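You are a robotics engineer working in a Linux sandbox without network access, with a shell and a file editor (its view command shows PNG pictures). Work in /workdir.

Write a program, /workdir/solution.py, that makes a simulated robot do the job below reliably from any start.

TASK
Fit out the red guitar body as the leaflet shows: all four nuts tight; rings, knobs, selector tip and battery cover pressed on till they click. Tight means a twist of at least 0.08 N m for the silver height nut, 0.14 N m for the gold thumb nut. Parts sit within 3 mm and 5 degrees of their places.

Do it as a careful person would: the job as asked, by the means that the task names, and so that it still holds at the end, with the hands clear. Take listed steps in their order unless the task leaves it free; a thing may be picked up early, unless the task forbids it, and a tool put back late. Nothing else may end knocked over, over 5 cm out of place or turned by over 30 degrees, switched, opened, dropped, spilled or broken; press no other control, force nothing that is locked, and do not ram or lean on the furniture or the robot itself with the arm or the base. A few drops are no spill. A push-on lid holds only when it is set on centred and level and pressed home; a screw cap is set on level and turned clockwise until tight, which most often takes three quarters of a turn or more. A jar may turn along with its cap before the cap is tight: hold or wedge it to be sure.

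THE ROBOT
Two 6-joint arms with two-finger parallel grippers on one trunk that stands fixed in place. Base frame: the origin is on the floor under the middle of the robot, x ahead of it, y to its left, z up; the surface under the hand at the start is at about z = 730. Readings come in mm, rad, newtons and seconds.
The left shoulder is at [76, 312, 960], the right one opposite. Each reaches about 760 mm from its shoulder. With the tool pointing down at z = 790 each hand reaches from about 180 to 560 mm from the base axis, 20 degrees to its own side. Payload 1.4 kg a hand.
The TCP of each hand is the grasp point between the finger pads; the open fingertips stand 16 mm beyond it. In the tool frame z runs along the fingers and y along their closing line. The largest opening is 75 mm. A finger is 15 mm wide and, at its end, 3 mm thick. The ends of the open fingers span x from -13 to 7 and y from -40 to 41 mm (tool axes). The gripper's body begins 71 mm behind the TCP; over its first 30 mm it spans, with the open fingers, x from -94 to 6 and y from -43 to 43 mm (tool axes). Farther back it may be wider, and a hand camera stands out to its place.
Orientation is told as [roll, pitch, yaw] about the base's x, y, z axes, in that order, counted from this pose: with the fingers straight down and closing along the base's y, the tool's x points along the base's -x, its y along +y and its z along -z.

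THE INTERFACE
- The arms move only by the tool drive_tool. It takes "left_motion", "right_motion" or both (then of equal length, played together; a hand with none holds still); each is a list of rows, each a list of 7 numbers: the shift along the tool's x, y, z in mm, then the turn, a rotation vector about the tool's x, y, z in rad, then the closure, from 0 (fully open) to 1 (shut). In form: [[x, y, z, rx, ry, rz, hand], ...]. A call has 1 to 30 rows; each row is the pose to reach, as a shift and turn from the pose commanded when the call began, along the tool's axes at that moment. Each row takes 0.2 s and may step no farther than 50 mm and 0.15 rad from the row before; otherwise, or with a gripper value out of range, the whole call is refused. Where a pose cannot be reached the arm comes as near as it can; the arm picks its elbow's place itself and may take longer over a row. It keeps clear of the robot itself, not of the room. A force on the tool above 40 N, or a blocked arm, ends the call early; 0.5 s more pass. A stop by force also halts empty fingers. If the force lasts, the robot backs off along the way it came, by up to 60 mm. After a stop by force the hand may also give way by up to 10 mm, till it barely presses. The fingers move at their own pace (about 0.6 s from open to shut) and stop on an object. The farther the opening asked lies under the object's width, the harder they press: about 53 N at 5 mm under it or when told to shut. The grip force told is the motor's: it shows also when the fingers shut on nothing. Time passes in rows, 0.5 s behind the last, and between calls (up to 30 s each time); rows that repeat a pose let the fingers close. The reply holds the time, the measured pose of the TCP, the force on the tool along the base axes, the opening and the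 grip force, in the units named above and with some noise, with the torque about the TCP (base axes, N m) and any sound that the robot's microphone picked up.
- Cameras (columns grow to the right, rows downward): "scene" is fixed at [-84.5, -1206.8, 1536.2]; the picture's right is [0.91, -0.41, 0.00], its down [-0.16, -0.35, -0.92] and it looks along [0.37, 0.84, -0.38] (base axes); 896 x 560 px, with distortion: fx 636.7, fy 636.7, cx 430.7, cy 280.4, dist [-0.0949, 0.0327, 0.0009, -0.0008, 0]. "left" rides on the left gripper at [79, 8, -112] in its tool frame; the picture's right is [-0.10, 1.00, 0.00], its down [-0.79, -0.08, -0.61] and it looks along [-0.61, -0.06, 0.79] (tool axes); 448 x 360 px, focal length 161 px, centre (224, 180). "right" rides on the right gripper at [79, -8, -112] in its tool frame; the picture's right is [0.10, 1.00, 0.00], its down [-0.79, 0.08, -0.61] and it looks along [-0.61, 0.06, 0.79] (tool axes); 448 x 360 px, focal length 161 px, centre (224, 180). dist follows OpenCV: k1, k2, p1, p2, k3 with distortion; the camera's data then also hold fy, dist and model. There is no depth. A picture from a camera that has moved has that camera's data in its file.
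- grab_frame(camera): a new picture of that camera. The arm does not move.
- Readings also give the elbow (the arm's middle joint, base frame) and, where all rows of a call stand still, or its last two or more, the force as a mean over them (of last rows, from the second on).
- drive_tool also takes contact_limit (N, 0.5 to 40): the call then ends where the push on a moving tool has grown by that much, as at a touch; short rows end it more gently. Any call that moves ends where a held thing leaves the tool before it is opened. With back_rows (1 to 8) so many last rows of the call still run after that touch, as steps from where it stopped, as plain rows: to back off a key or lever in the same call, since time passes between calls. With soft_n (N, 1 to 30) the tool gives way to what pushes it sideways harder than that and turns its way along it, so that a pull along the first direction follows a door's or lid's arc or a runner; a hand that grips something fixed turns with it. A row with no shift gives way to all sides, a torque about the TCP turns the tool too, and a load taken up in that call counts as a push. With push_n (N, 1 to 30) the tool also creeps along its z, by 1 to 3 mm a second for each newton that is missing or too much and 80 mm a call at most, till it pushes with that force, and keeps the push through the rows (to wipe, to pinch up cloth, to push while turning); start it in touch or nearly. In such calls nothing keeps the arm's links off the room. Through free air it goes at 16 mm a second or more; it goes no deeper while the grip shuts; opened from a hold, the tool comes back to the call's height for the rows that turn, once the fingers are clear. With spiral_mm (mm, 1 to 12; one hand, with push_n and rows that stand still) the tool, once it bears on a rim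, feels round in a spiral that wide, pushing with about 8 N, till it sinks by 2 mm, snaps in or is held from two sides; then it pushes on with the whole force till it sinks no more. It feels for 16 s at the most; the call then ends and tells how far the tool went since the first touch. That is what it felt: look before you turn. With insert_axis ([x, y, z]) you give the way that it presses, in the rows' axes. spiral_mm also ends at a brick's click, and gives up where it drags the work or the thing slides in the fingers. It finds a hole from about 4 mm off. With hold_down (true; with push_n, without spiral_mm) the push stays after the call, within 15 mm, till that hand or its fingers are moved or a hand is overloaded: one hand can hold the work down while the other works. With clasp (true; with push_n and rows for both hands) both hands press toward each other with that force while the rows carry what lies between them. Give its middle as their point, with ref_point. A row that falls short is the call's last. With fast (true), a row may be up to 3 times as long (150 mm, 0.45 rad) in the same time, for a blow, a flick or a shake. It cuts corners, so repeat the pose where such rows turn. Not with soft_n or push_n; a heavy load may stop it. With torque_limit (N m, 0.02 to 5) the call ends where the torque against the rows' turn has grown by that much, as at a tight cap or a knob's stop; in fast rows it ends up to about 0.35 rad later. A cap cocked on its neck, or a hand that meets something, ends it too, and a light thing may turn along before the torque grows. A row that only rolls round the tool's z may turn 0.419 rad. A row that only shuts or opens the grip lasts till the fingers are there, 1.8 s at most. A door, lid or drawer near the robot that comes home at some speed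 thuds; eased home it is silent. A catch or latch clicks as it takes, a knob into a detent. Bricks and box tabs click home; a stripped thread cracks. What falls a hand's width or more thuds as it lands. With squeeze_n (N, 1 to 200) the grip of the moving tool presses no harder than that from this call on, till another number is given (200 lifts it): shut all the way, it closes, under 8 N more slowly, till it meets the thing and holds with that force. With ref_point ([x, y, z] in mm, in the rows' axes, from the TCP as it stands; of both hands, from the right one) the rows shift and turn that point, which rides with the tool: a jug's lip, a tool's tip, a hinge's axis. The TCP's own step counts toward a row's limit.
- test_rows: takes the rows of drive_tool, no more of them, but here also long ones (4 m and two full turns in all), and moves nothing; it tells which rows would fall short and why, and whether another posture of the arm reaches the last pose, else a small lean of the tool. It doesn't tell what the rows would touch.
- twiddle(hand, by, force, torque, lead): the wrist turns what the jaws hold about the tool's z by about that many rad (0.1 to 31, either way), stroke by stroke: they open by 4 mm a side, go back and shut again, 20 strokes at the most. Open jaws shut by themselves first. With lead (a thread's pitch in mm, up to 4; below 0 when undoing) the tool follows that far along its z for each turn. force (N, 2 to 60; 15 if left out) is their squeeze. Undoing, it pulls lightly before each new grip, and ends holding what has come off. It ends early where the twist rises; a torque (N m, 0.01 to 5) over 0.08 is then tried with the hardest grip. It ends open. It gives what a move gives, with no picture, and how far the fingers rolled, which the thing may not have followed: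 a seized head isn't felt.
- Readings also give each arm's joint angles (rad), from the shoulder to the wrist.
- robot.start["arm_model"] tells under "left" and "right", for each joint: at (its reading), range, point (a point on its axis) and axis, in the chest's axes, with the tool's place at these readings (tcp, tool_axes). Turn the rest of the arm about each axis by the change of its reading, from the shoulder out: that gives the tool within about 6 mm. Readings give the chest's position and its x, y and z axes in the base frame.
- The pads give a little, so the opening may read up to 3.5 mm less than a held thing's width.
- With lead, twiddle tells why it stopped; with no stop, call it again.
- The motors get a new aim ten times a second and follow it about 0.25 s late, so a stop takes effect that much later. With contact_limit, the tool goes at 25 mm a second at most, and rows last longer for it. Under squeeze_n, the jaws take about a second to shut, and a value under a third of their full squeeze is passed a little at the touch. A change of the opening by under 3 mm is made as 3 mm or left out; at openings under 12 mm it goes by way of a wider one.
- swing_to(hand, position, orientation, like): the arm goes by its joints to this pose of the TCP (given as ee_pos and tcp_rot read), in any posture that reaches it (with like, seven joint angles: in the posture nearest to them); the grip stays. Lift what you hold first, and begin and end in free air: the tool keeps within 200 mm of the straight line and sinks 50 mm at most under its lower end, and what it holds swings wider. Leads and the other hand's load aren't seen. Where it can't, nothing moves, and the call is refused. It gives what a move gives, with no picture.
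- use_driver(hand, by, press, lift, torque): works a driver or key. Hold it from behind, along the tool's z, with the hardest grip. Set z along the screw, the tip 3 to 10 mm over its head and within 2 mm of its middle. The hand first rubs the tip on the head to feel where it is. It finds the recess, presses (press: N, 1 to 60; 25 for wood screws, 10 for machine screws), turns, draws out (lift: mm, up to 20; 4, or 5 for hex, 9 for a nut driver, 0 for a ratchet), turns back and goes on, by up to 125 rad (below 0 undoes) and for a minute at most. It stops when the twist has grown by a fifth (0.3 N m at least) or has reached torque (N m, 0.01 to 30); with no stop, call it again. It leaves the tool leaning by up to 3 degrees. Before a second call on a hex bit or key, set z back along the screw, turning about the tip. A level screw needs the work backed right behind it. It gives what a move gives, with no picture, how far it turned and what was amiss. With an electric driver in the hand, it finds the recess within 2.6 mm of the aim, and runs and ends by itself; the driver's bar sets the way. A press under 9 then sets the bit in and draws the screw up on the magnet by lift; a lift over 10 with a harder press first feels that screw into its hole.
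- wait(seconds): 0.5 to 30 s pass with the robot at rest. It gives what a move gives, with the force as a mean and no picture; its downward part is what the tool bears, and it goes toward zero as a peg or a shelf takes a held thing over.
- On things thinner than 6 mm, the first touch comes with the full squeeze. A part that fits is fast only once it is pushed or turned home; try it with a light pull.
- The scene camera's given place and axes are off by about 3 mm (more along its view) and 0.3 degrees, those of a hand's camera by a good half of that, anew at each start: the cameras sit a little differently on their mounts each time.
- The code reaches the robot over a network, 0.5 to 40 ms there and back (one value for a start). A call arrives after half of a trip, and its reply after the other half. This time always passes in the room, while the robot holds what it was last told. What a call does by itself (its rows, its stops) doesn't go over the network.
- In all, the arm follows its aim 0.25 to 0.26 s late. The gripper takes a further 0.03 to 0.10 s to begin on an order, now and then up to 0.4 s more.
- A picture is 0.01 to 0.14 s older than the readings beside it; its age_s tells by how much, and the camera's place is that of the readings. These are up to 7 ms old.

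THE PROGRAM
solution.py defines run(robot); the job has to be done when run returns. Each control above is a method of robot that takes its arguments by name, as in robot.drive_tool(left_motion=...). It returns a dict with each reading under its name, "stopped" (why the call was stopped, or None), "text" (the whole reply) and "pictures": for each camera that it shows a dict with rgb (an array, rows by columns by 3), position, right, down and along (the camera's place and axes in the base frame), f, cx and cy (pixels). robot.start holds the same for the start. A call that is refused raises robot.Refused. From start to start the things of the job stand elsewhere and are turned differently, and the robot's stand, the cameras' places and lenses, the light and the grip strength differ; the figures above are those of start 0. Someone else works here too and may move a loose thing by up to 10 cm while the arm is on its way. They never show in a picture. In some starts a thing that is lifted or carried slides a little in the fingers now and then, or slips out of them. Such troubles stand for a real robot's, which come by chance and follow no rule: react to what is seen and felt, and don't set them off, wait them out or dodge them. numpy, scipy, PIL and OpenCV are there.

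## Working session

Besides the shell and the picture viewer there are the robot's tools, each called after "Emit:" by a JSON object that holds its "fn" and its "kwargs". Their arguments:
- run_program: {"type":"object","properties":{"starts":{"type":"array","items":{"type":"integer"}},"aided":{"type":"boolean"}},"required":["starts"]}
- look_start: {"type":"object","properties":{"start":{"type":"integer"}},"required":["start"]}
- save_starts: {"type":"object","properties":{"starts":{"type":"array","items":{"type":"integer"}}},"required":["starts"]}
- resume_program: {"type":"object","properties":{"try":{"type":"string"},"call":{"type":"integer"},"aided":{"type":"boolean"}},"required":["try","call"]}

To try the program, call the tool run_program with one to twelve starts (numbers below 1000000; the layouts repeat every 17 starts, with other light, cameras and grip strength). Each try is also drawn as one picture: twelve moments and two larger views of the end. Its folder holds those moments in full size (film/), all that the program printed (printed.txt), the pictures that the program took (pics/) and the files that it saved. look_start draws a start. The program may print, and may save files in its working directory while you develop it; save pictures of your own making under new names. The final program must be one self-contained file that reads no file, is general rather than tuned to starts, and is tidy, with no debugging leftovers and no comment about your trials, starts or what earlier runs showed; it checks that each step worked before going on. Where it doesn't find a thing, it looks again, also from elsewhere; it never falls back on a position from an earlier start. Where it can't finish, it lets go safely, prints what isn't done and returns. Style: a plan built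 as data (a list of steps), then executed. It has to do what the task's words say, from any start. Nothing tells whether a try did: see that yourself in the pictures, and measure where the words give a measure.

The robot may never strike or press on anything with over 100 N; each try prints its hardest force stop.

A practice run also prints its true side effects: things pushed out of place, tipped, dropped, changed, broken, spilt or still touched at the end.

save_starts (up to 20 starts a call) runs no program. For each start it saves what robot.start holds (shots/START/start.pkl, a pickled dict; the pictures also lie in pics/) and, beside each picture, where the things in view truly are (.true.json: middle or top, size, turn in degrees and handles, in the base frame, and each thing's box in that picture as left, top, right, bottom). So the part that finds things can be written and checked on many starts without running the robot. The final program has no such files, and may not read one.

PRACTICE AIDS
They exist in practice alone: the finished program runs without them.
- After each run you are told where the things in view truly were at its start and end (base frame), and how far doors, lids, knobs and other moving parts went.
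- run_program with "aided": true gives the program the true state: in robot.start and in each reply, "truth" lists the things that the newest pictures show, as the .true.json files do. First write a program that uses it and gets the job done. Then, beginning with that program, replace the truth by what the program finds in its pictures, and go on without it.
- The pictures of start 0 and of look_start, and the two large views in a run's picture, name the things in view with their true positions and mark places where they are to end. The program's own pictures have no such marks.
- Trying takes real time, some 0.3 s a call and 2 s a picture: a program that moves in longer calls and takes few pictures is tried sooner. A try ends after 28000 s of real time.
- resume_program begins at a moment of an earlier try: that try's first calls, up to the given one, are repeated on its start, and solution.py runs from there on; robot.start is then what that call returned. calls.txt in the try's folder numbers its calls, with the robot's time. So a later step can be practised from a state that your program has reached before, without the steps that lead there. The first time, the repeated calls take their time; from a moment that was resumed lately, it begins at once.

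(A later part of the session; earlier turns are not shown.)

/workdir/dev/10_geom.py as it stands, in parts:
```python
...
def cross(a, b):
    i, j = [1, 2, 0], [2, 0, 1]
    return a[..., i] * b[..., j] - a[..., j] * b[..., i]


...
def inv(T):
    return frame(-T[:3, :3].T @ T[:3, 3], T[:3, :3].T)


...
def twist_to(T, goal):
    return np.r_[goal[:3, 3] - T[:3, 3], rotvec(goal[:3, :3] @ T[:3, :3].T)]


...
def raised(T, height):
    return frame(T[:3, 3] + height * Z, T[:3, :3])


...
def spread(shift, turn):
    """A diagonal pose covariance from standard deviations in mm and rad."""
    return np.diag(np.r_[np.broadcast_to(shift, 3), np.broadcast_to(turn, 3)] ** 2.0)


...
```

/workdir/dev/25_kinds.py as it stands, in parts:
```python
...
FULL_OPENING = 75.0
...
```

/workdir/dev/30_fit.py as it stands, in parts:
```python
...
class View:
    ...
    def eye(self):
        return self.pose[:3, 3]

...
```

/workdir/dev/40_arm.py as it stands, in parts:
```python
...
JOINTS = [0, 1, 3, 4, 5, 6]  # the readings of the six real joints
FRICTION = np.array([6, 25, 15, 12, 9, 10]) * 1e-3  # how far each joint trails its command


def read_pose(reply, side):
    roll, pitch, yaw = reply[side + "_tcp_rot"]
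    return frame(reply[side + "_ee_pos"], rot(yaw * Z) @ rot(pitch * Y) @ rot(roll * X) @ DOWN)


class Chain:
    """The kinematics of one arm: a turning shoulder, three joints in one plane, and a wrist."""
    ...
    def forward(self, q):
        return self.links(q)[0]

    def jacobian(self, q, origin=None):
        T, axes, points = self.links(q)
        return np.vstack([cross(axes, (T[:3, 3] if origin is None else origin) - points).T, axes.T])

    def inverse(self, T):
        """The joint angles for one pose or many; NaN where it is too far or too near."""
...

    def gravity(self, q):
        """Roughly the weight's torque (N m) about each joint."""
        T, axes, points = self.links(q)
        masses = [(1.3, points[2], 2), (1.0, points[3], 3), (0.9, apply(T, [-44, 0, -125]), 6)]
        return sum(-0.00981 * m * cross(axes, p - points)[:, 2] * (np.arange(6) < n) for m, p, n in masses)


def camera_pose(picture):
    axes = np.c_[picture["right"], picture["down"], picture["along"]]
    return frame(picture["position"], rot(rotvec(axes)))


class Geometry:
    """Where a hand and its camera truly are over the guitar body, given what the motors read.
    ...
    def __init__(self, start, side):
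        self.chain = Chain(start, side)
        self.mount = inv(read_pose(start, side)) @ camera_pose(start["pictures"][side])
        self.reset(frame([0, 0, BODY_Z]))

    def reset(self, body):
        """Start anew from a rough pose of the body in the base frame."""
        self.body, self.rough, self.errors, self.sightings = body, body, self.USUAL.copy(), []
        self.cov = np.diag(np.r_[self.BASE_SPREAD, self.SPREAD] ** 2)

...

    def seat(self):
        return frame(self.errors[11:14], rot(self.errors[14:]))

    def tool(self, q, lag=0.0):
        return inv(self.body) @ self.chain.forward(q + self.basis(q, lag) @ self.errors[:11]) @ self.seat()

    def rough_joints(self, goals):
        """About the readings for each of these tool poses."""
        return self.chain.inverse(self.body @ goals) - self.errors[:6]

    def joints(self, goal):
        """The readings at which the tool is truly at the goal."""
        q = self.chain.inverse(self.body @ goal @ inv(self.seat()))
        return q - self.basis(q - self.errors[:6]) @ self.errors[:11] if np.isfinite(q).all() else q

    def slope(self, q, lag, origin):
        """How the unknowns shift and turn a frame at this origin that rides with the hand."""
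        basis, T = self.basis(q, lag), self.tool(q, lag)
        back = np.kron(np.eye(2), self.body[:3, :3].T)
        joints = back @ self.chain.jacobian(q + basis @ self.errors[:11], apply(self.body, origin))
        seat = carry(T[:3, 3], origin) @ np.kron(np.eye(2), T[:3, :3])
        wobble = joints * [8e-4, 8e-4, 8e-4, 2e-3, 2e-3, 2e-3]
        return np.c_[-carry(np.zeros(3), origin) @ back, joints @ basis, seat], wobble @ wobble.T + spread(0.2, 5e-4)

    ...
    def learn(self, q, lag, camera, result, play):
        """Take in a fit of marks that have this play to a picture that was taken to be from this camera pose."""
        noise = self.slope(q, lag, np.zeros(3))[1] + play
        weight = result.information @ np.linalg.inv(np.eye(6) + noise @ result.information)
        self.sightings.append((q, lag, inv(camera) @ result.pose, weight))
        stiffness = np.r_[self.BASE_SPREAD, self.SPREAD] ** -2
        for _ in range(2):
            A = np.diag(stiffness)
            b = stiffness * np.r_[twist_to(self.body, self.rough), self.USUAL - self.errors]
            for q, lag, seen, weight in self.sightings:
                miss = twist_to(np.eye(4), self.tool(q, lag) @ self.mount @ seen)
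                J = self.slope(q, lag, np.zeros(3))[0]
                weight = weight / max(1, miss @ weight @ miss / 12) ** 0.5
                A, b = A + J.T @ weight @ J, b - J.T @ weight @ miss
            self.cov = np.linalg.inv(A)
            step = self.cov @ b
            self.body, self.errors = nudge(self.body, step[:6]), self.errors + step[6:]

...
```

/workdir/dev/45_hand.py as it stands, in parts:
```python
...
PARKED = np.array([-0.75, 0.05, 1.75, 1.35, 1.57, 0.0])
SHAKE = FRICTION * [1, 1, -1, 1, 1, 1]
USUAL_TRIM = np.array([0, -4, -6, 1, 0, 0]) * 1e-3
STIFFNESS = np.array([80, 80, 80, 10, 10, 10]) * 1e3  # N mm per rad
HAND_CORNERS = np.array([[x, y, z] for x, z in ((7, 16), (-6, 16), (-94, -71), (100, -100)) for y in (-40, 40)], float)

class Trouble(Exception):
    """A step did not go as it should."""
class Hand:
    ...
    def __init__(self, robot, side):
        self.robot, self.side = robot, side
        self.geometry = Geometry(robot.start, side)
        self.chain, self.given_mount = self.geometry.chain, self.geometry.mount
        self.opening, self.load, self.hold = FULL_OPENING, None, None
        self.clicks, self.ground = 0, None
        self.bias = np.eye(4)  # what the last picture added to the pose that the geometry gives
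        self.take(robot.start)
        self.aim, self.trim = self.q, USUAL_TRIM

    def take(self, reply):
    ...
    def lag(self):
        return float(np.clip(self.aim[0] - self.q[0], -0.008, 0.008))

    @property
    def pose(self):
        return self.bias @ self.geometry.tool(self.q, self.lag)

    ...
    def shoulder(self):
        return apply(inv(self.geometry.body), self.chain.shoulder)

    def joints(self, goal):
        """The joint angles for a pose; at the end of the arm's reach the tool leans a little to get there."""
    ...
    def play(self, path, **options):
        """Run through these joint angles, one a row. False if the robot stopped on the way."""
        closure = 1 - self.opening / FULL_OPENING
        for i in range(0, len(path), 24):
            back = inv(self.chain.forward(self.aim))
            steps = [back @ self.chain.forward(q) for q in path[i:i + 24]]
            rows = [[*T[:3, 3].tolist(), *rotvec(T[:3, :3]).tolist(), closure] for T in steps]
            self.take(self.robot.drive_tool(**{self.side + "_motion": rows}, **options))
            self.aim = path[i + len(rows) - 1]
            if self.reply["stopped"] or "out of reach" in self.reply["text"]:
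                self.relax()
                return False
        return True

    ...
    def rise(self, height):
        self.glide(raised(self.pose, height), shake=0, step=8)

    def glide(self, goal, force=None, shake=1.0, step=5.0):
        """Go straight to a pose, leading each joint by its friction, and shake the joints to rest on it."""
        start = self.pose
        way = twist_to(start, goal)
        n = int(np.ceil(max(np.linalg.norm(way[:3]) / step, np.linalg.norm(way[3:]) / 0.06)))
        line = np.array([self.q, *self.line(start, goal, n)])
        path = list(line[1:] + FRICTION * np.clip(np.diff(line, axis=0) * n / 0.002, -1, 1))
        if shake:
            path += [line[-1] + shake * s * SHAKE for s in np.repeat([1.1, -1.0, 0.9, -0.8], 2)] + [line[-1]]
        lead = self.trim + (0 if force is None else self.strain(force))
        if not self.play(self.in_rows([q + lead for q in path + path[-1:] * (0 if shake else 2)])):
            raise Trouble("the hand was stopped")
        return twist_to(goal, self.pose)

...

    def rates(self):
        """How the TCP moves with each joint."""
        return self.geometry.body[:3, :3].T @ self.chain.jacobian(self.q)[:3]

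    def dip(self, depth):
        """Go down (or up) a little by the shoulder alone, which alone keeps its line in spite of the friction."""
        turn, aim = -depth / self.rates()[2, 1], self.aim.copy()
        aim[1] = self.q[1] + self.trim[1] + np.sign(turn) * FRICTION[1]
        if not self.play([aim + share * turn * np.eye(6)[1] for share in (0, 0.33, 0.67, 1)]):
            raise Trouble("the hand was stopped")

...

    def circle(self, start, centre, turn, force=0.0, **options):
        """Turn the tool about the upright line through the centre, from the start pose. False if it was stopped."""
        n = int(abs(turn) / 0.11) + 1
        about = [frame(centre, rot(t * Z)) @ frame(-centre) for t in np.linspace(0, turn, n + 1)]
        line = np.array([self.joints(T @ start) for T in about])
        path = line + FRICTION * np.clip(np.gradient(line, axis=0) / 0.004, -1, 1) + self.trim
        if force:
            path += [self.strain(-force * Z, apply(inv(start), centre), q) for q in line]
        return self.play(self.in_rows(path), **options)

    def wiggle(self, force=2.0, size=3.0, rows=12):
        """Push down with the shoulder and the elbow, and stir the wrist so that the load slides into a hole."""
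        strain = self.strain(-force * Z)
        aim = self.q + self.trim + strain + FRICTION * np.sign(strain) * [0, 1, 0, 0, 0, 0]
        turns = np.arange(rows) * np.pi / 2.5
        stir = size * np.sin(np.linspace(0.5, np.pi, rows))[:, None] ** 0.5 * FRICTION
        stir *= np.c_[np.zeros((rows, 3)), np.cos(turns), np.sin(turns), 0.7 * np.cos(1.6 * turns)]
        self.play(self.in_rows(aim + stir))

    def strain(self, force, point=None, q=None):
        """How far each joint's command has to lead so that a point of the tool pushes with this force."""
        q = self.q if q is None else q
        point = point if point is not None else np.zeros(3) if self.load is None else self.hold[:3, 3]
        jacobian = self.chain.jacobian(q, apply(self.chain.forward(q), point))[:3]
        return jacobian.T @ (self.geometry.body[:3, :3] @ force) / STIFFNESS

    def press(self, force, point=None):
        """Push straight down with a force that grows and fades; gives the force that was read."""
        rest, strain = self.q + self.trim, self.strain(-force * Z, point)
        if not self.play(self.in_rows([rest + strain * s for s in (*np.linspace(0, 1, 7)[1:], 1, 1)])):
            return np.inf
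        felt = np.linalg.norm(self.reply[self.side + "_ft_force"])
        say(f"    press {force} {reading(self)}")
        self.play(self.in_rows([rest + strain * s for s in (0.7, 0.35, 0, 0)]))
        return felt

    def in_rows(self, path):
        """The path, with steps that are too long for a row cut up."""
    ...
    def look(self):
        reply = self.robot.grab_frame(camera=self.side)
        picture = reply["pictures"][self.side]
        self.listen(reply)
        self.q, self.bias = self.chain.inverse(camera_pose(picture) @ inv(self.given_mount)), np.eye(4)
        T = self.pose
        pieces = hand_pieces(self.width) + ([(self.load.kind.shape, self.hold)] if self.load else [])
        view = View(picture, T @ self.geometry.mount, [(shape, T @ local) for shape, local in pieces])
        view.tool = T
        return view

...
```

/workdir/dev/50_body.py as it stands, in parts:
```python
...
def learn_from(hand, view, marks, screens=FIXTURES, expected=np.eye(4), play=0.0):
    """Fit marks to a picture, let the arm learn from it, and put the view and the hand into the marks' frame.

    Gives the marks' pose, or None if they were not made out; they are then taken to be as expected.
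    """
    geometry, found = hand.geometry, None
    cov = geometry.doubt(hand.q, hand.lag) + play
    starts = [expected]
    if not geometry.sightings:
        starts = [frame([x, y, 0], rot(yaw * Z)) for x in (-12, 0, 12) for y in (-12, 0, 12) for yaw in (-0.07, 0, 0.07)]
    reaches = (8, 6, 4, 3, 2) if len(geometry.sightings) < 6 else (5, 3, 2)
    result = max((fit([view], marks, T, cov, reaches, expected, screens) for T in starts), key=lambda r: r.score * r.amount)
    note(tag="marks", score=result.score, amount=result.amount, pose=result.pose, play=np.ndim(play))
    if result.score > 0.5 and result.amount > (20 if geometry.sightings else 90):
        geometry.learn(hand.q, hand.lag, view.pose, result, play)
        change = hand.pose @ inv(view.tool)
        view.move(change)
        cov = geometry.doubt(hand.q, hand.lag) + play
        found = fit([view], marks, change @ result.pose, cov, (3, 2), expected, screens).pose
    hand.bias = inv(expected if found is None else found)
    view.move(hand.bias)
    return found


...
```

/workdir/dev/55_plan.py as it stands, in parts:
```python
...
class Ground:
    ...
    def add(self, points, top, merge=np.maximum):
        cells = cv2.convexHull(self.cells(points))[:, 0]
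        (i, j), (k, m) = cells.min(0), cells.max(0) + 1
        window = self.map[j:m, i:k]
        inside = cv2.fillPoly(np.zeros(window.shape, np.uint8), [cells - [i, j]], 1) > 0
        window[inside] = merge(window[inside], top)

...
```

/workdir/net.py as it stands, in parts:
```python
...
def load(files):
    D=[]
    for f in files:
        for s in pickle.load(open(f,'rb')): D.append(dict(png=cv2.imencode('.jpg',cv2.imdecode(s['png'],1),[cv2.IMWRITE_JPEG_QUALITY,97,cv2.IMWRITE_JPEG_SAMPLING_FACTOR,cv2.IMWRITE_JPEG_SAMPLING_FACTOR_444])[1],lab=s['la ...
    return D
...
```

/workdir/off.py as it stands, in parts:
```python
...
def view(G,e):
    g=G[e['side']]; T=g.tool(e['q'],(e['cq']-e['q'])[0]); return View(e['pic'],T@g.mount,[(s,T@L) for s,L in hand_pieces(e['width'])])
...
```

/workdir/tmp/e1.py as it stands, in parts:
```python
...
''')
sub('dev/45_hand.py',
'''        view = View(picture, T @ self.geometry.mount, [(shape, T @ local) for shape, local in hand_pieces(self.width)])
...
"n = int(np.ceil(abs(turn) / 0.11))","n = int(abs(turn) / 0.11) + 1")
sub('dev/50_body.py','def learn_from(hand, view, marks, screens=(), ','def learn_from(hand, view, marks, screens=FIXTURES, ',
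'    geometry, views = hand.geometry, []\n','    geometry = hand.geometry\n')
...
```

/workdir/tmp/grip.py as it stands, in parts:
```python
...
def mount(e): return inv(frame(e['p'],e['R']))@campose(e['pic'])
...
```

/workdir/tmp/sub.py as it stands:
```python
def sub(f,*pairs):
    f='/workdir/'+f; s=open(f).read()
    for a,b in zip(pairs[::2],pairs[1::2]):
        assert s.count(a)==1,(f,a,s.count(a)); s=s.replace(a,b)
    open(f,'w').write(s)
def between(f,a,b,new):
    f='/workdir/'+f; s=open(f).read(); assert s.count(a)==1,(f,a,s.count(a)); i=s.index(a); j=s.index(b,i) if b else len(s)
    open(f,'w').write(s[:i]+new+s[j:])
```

View /workdir/tmp/a.png

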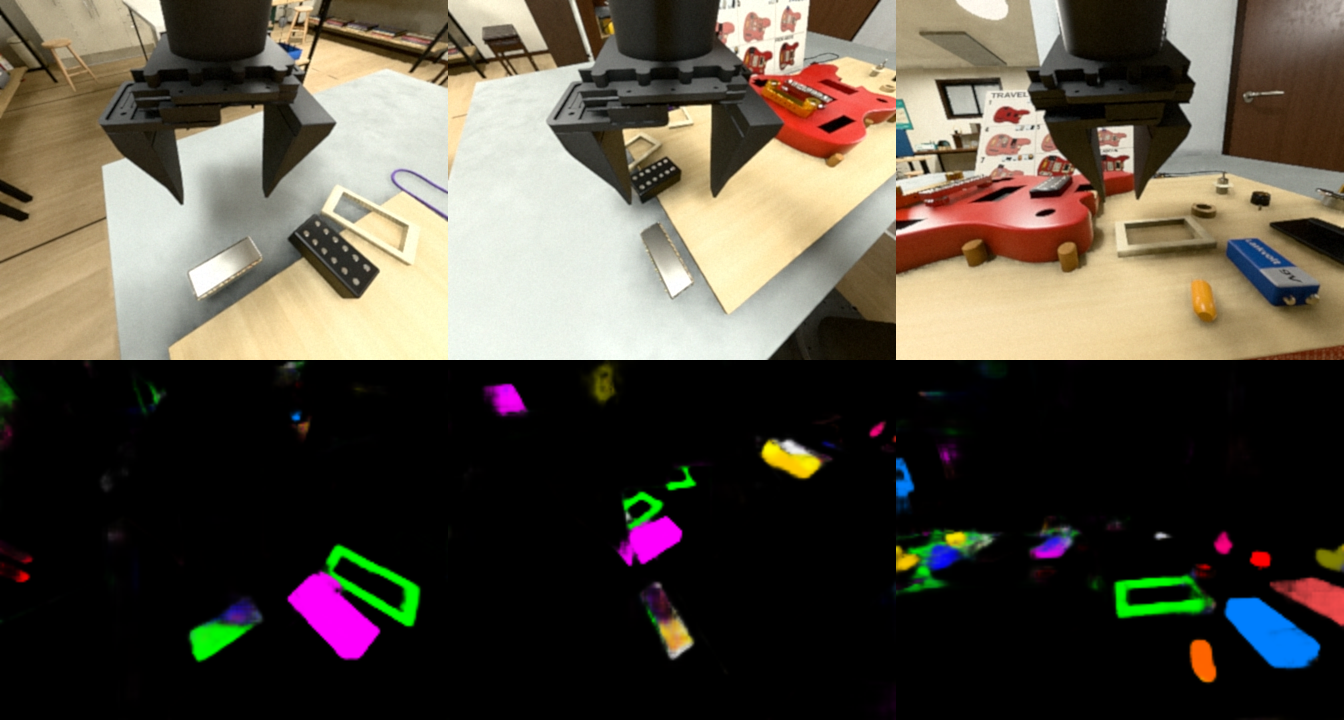

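```bash
cd /workdir && df -h . | tail -1 && du -sh runs data && cat tmp/sub.py && mkdir -p bak && cp -r dev bak/dev_023 && cat > tmp/ed1.py <<'E'
from sub import *
f='dev/40_arm.py'
sub(f,'''FRICTION = np.array([6, 25, 15, 12, 9, 10]) * 1e-3  # how far each joint trails its command
''','''STIFFNESS = np.array([80, 80, 80, 10, 10, 10.0])  # N m per rad
FRICTION = np.array([0.51, 0.97, 0.23, 0.12, 0.13, 0.13])  # N m in each joint without a load
LOAD_FRICTION = np.array([0, 0.133, 0.197, 0.06, 0.21, 0])  # and the share of its load that adds to it
DROOP = np.array([0, 0.028, 0.07, 0, 0, 0])  # the share of its load that a motor does not make up for
FLEX = np.array([0, 0.06, 0.043, 0.083, 0.083, 0])  # how far a link bends for each rad that its joint trails
HAND_BALLS = np.array([[87, 0, -116, 34], [-40, 0, -62, 86], [-15, 0, -7, 52], [-53, 0, -163, 44.0]])  # middle, radius
TRUNK_CORNER = (154.0, 846.0)  # x and z of the edge of the block that the arms stand on
''')
sub(f,'''    def gravity(self, q):''','''    def clear(self, T):
        """How far the hand at each pose stays from the trunk, and its camera from the shoulder."""
        balls = HAND_BALLS[:, :3] @ np.swapaxes(T[..., :3, :3], -1, -2) + T[..., None, :3, 3]
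        trunk = np.linalg.norm(np.maximum(balls[..., ::2] - TRUNK_CORNER, 0), axis=-1) - HAND_BALLS[:, 3]
        return np.minimum(trunk.min(-1), np.linalg.norm(balls[..., 0, :2] - self.shoulder[:2], axis=-1) - 95)

    def friction(self, q):
        """How far each joint trails its command while it moves."""
        return (FRICTION + LOAD_FRICTION * np.abs(self.gravity(q))) / STIFFNESS

    def gravity(self, q):''')
sub(f,'''        self.mount = inv(read_pose(start, side)) @ camera_pose(start["pictures"][side])
''','''        self.mount = inv(read_pose(start, side)) @ camera_pose(start["pictures"][side])
        self.mount[:3, 3] = 79, 7.7 * self.chain.mirror, -112.4
''')
between(f,'        self.body, self.rough, self.errors','    def seat(self)','''        self.body, self.errors, self.lessons = body, self.USUAL, 0
        self.cov = np.diag(np.r_[self.BASE_SPREAD, self.SPREAD] ** 2)
        self.loosen(0)

    def loosen(self, shift):
        """Sum up the sightings so far, and allow that the board has been pushed about so far since."""
        self.cov[:6, :6] += spread([shift, shift, 0], [0, 0, shift / 400])
        self.prior, self.sightings = (self.body, self.errors, np.linalg.inv(self.cov)), []

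    def basis(self, q, lag):
        return np.c_[np.eye(6), np.diag(self.chain.gravity(q))[:, 1:5], np.eye(6)[:, 0] * lag]

    def true_joints(self, q, lag):
        return q - FLEX * lag + self.basis(q, lag) @ self.errors[:11]

''')
sub(f,'''self.chain.forward(q + self.basis(q, lag) @ self.errors[:11]) @ self.seat()''','''self.chain.forward(self.true_joints(q, lag)) @ self.seat()''',
'''        """About the readings for each of these tool poses."""
        return self.chain.inverse(self.body @ goals) - self.errors[:6]
''','''        """About the readings for each of these tool poses; NaN where the arm can't take it."""
        T = self.body @ goals
        return np.where(self.chain.clear(T)[..., None] > 8, self.chain.inverse(T) - self.errors[:6], np.nan)
''',
'self.basis(q - self.errors[:6])','self.basis(q - self.errors[:6], 0.0)',
'self.chain.jacobian(q + basis @ self.errors[:11], apply','self.chain.jacobian(self.true_joints(q, lag), apply',
'''        stiffness = np.r_[self.BASE_SPREAD, self.SPREAD] ** -2
        for _ in range(2):
            A = np.diag(stiffness)
            b = stiffness * np.r_[twist_to(self.body, self.rough), self.USUAL - self.errors]
''','''        self.lessons += 1
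        for _ in range(2):
            body, errors, A = self.prior
            b = A @ np.r_[twist_to(self.body, body), errors - self.errors]
''')
f='dev/50_body.py'
sub(f,'if not geometry.sightings:','if not geometry.lessons:','if len(geometry.sightings) < 6 else','if geometry.lessons < 6 else','(20 if geometry.sightings else 90)','(20 if geometry.lessons else 90)',
 'geometry.learn(hand.q, hand.lag, view.pose, result, play)','geometry.learn(hand.q, hand.lag, view.pose, result, 6 * play)')
f='dev/45_hand.py'
between(f,'SHAKE = FRICTION','HAND_CORNERS','''SHAKE = np.array([1, 1, -1, 1, 1, 1])  # the joints swing so that they move the tool little
MILD = np.repeat([1.15, -1.05, 0.92, -0.8], 2)  # a shake's rows, in shares of the joints' friction
THOROUGH = np.repeat([1.35, -1.24, 1.13, -1.02, 0.91, -0.8], 2)
''')
sub(f,'''        self.chain, self.given_mount = self.geometry.chain, self.geometry.mount
        self.opening, self.load, self.hold = FULL_OPENING, None, None
''','''        self.chain = self.geometry.chain
        self.opening, self.load = FULL_OPENING, None
        self.hold = self.grasp = None  # the load's pose in the tool's frame: as last seen, and as it was taken
''','''        self.aim, self.trim = self.q, USUAL_TRIM
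''','''        self.aim, self.trim, self.backlash = self.q, np.zeros(6), 0.0
''','''        return float(np.clip(self.aim[0] - self.q[0], -0.008, 0.008))
''','''        """How far each joint trails its command; for the first, to which side its play is taken up."""
        return np.r_[self.backlash, (self.aim - self.q)[1:]]

    @property
    def lead(self):
        """What has to be added to the joints' commands so that they rest where they should."""
        return self.trim - DROOP * self.chain.gravity(self.q) / STIFFNESS
''','''            self.aim = path[i + len(rows) - 1]
''','''            self.aim = path[i + len(rows) - 1]
            self.backlash = np.interp(self.aim[0] - self.q[0], [-0.005, -0.003, 0.003, 0.005], [-0.006, 0, 0, 0.006])
''','self.glide(raised(self.pose, height), shake=0, step=8)','self.glide(raised(self.pose, height), shake=(), step=8)')
between(f,'    def glide(self','    def rates(','''    def glide(self, goal, force=None, shake=MILD, step=5.0):
        """Go straight to a pose, leading each joint by its friction, and shake the joints to rest on it; gives the miss."""
        start = self.pose
        way = twist_to(start, goal)
        n = int(max(np.linalg.norm(way[:3]) / step, np.linalg.norm(way[3:]) / 0.06)) + 1
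        line = np.array([self.q, *self.line(start, goal, n)])
        friction = self.chain.friction(line[-1])
        path = list(line[1:] + friction * np.clip(np.diff(line, axis=0) * n / 0.002, -1, 1))
        path += [line[-1] + share * SHAKE * friction for share in (*shake, 0)] if len(shake) else path[-1:] * 2
        if not self.play(self.in_rows(np.array(path) + self.lead + (0 if force is None else self.strain(force)))):
            raise Trouble("the hand was stopped")
        return twist_to(goal, self.pose)

    def settle(self, goal, within=0.8):
        """Come to rest on a pose in free air, learning what the joints fall short by."""
        for _ in range(4):
            miss = self.glide(goal, shake=THOROUGH, step=10)
            limit = 0.7 * self.chain.friction(self.q)
            self.trim = np.clip(self.trim + 0.5 * (self.joints(goal) - self.q), -limit, limit)
            if np.linalg.norm(miss[:3] * [1, 1, 0.5]) < within:
                break

    def come_down(self, goal, height, within):
        """Settle over a pose and go down to it, anew if the hand misses it; gives the miss."""
        for _ in range(3):
            self.settle(raised(goal, height), within)
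            miss = self.glide(goal)[:3]
            if np.linalg.norm(miss) > within + 0.5:
                miss = self.glide(goal, shake=1.15 * MILD)[:3]
            if np.linalg.norm(miss) < within + 1.5:
                break
        return miss

''')
sub(f,'''        aim[1] = self.q[1] + self.trim[1] + np.sign(turn) * FRICTION[1]
        if not self.play([aim + share * turn * np.eye(6)[1] for share in (0, 0.33, 0.67, 1)]):''','''        aim[1] = (self.q + self.lead + np.sign(turn) * self.chain.friction(self.q))[1]
        if not self.play([aim + share * turn * np.eye(6)[1] for share in np.linspace(0, 1, int(abs(depth) / 2.5) + 2)]):''',
'''    def circle(self, start, centre, turn, force=0.0, **options):
        """Turn the tool about the upright line through the centre, from the start pose. False if it was stopped."""''','''    def circle(self, start, centre, turn, force=0.0):
        """Turn the tool about the upright line through the centre; gives the twist that it is left with."""''',
'''        path = line + FRICTION * np.clip(np.gradient(line, axis=0) / 0.004, -1, 1) + self.trim
''','''        friction = np.array([self.chain.friction(q) for q in line])
        path = line + friction * np.clip(np.gradient(line, axis=0) * n / abs(turn) / 0.04, -1, 1) + self.lead
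''','''        return self.play(self.in_rows(path), **options)
''','''        self.play(self.in_rows([*path, path[-1]]))
        lever = self.geometry.body[:3, :3] @ (self.pose[:3, 3] - centre) / 1000
        return np.add(self.reply[self.side + "_wrist_torque"], cross(lever, np.array(self.reply[self.side + "_ft_force"])))[2]
''','''        strain = self.strain(-force * Z)
        aim = self.q + self.trim + strain + FRICTION * np.sign(strain) * [0, 1, 0, 0, 0, 0]
''','''        strain, friction = self.strain(-force * Z), self.chain.friction(self.q)
        aim = self.q + self.lead + strain + friction * np.sign(strain) * [0, 1, 0, 0, 0, 0]
''','** 0.5 * FRICTION','** 0.5 * 0.8 * friction','@ force) / STIFFNESS','@ force) / (1000 * STIFFNESS)','rest, strain = self.q + self.trim,','rest, strain = self.q + self.lead,',
'''        self.q, self.bias = self.chain.inverse(camera_pose(picture) @ inv(self.given_mount)), np.eye(4)
''','''        self.bias = np.eye(4)
''')
E
./r.sh tmp/ed1.py; cat > tmp/x7.py <<'E'
from rl import *
d=pickle.load(open('runs/024_start9/log.pkl','rb')); c=Chain(d['start'],'left'); print(c.mirror)
for q in([-0.3,0.05,1.75,1.35,1.57,0],[.6,.8,1.2,.6,1.57,0],[.6,1.1,.7,.6,1.57,1],[0,.2,2.3,.6,1.57,0]): print(c.forward(np.array(q))[:3,3],c.gravity(np.array(q)),c.friction(np.array(q))*1e3)
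print(Geometry(d['start'],'left').mount,Geometry(d['start'],'right').mount[:3,3])
E
./r.sh tmp/x7.py
```

```text
/dev/vda        252G  5.5G   76G   7% /
3.2G	runs
722M	data
def sub(f,*pairs):
    f='/workdir/'+f; s=open(f).read()
    for a,b in zip(pairs[::2],pairs[1::2]):
        assert s.count(a)==1,(f,a,s.count(a)); s=s.replace(a,b)
    open(f,'w').write(s)
def between(f,a,b,new):
    f='/workdir/'+f; s=open(f).read(); assert s.count(a)==1,(f,a,s.count(a)); i=s.index(a); j=s.index(b,i) if b else len(s)
    open(f,'w').write(s[:i]+new+s[j:])
1.0
[288.74 370.62 986.41] [ 0.    5.11  4.69 -0.01  0.    0.  ] [ 6.38 20.62 14.43 12.05 13.01 13.  ]
[508.33  -6.88 867.8 ] [ 0.   11.09  5.14  0.52  0.    0.  ] [ 6.38 30.56 15.54 15.15 13.01 13.  ]
[577.34 -98.95 889.13] [ 0.   12.77  5.39  0.69  0.    0.  ] [ 6.38 33.36 16.14 16.13 13.   13.  ]
[293.2  299.87 816.35] [0.   5.32 3.67 0.04 0.   0.  ] [ 6.38 20.97 11.91 12.25 13.01 13.  ]
[[  -0.1    -0.79   -0.61   79.  ]
 [   1.     -0.08   -0.06    7.7 ]
 [   0.     -0.61    0.79 -112.4 ]
 [   0.      0.      0.      1.  ]] [  79.    -7.7 -112.4]
```

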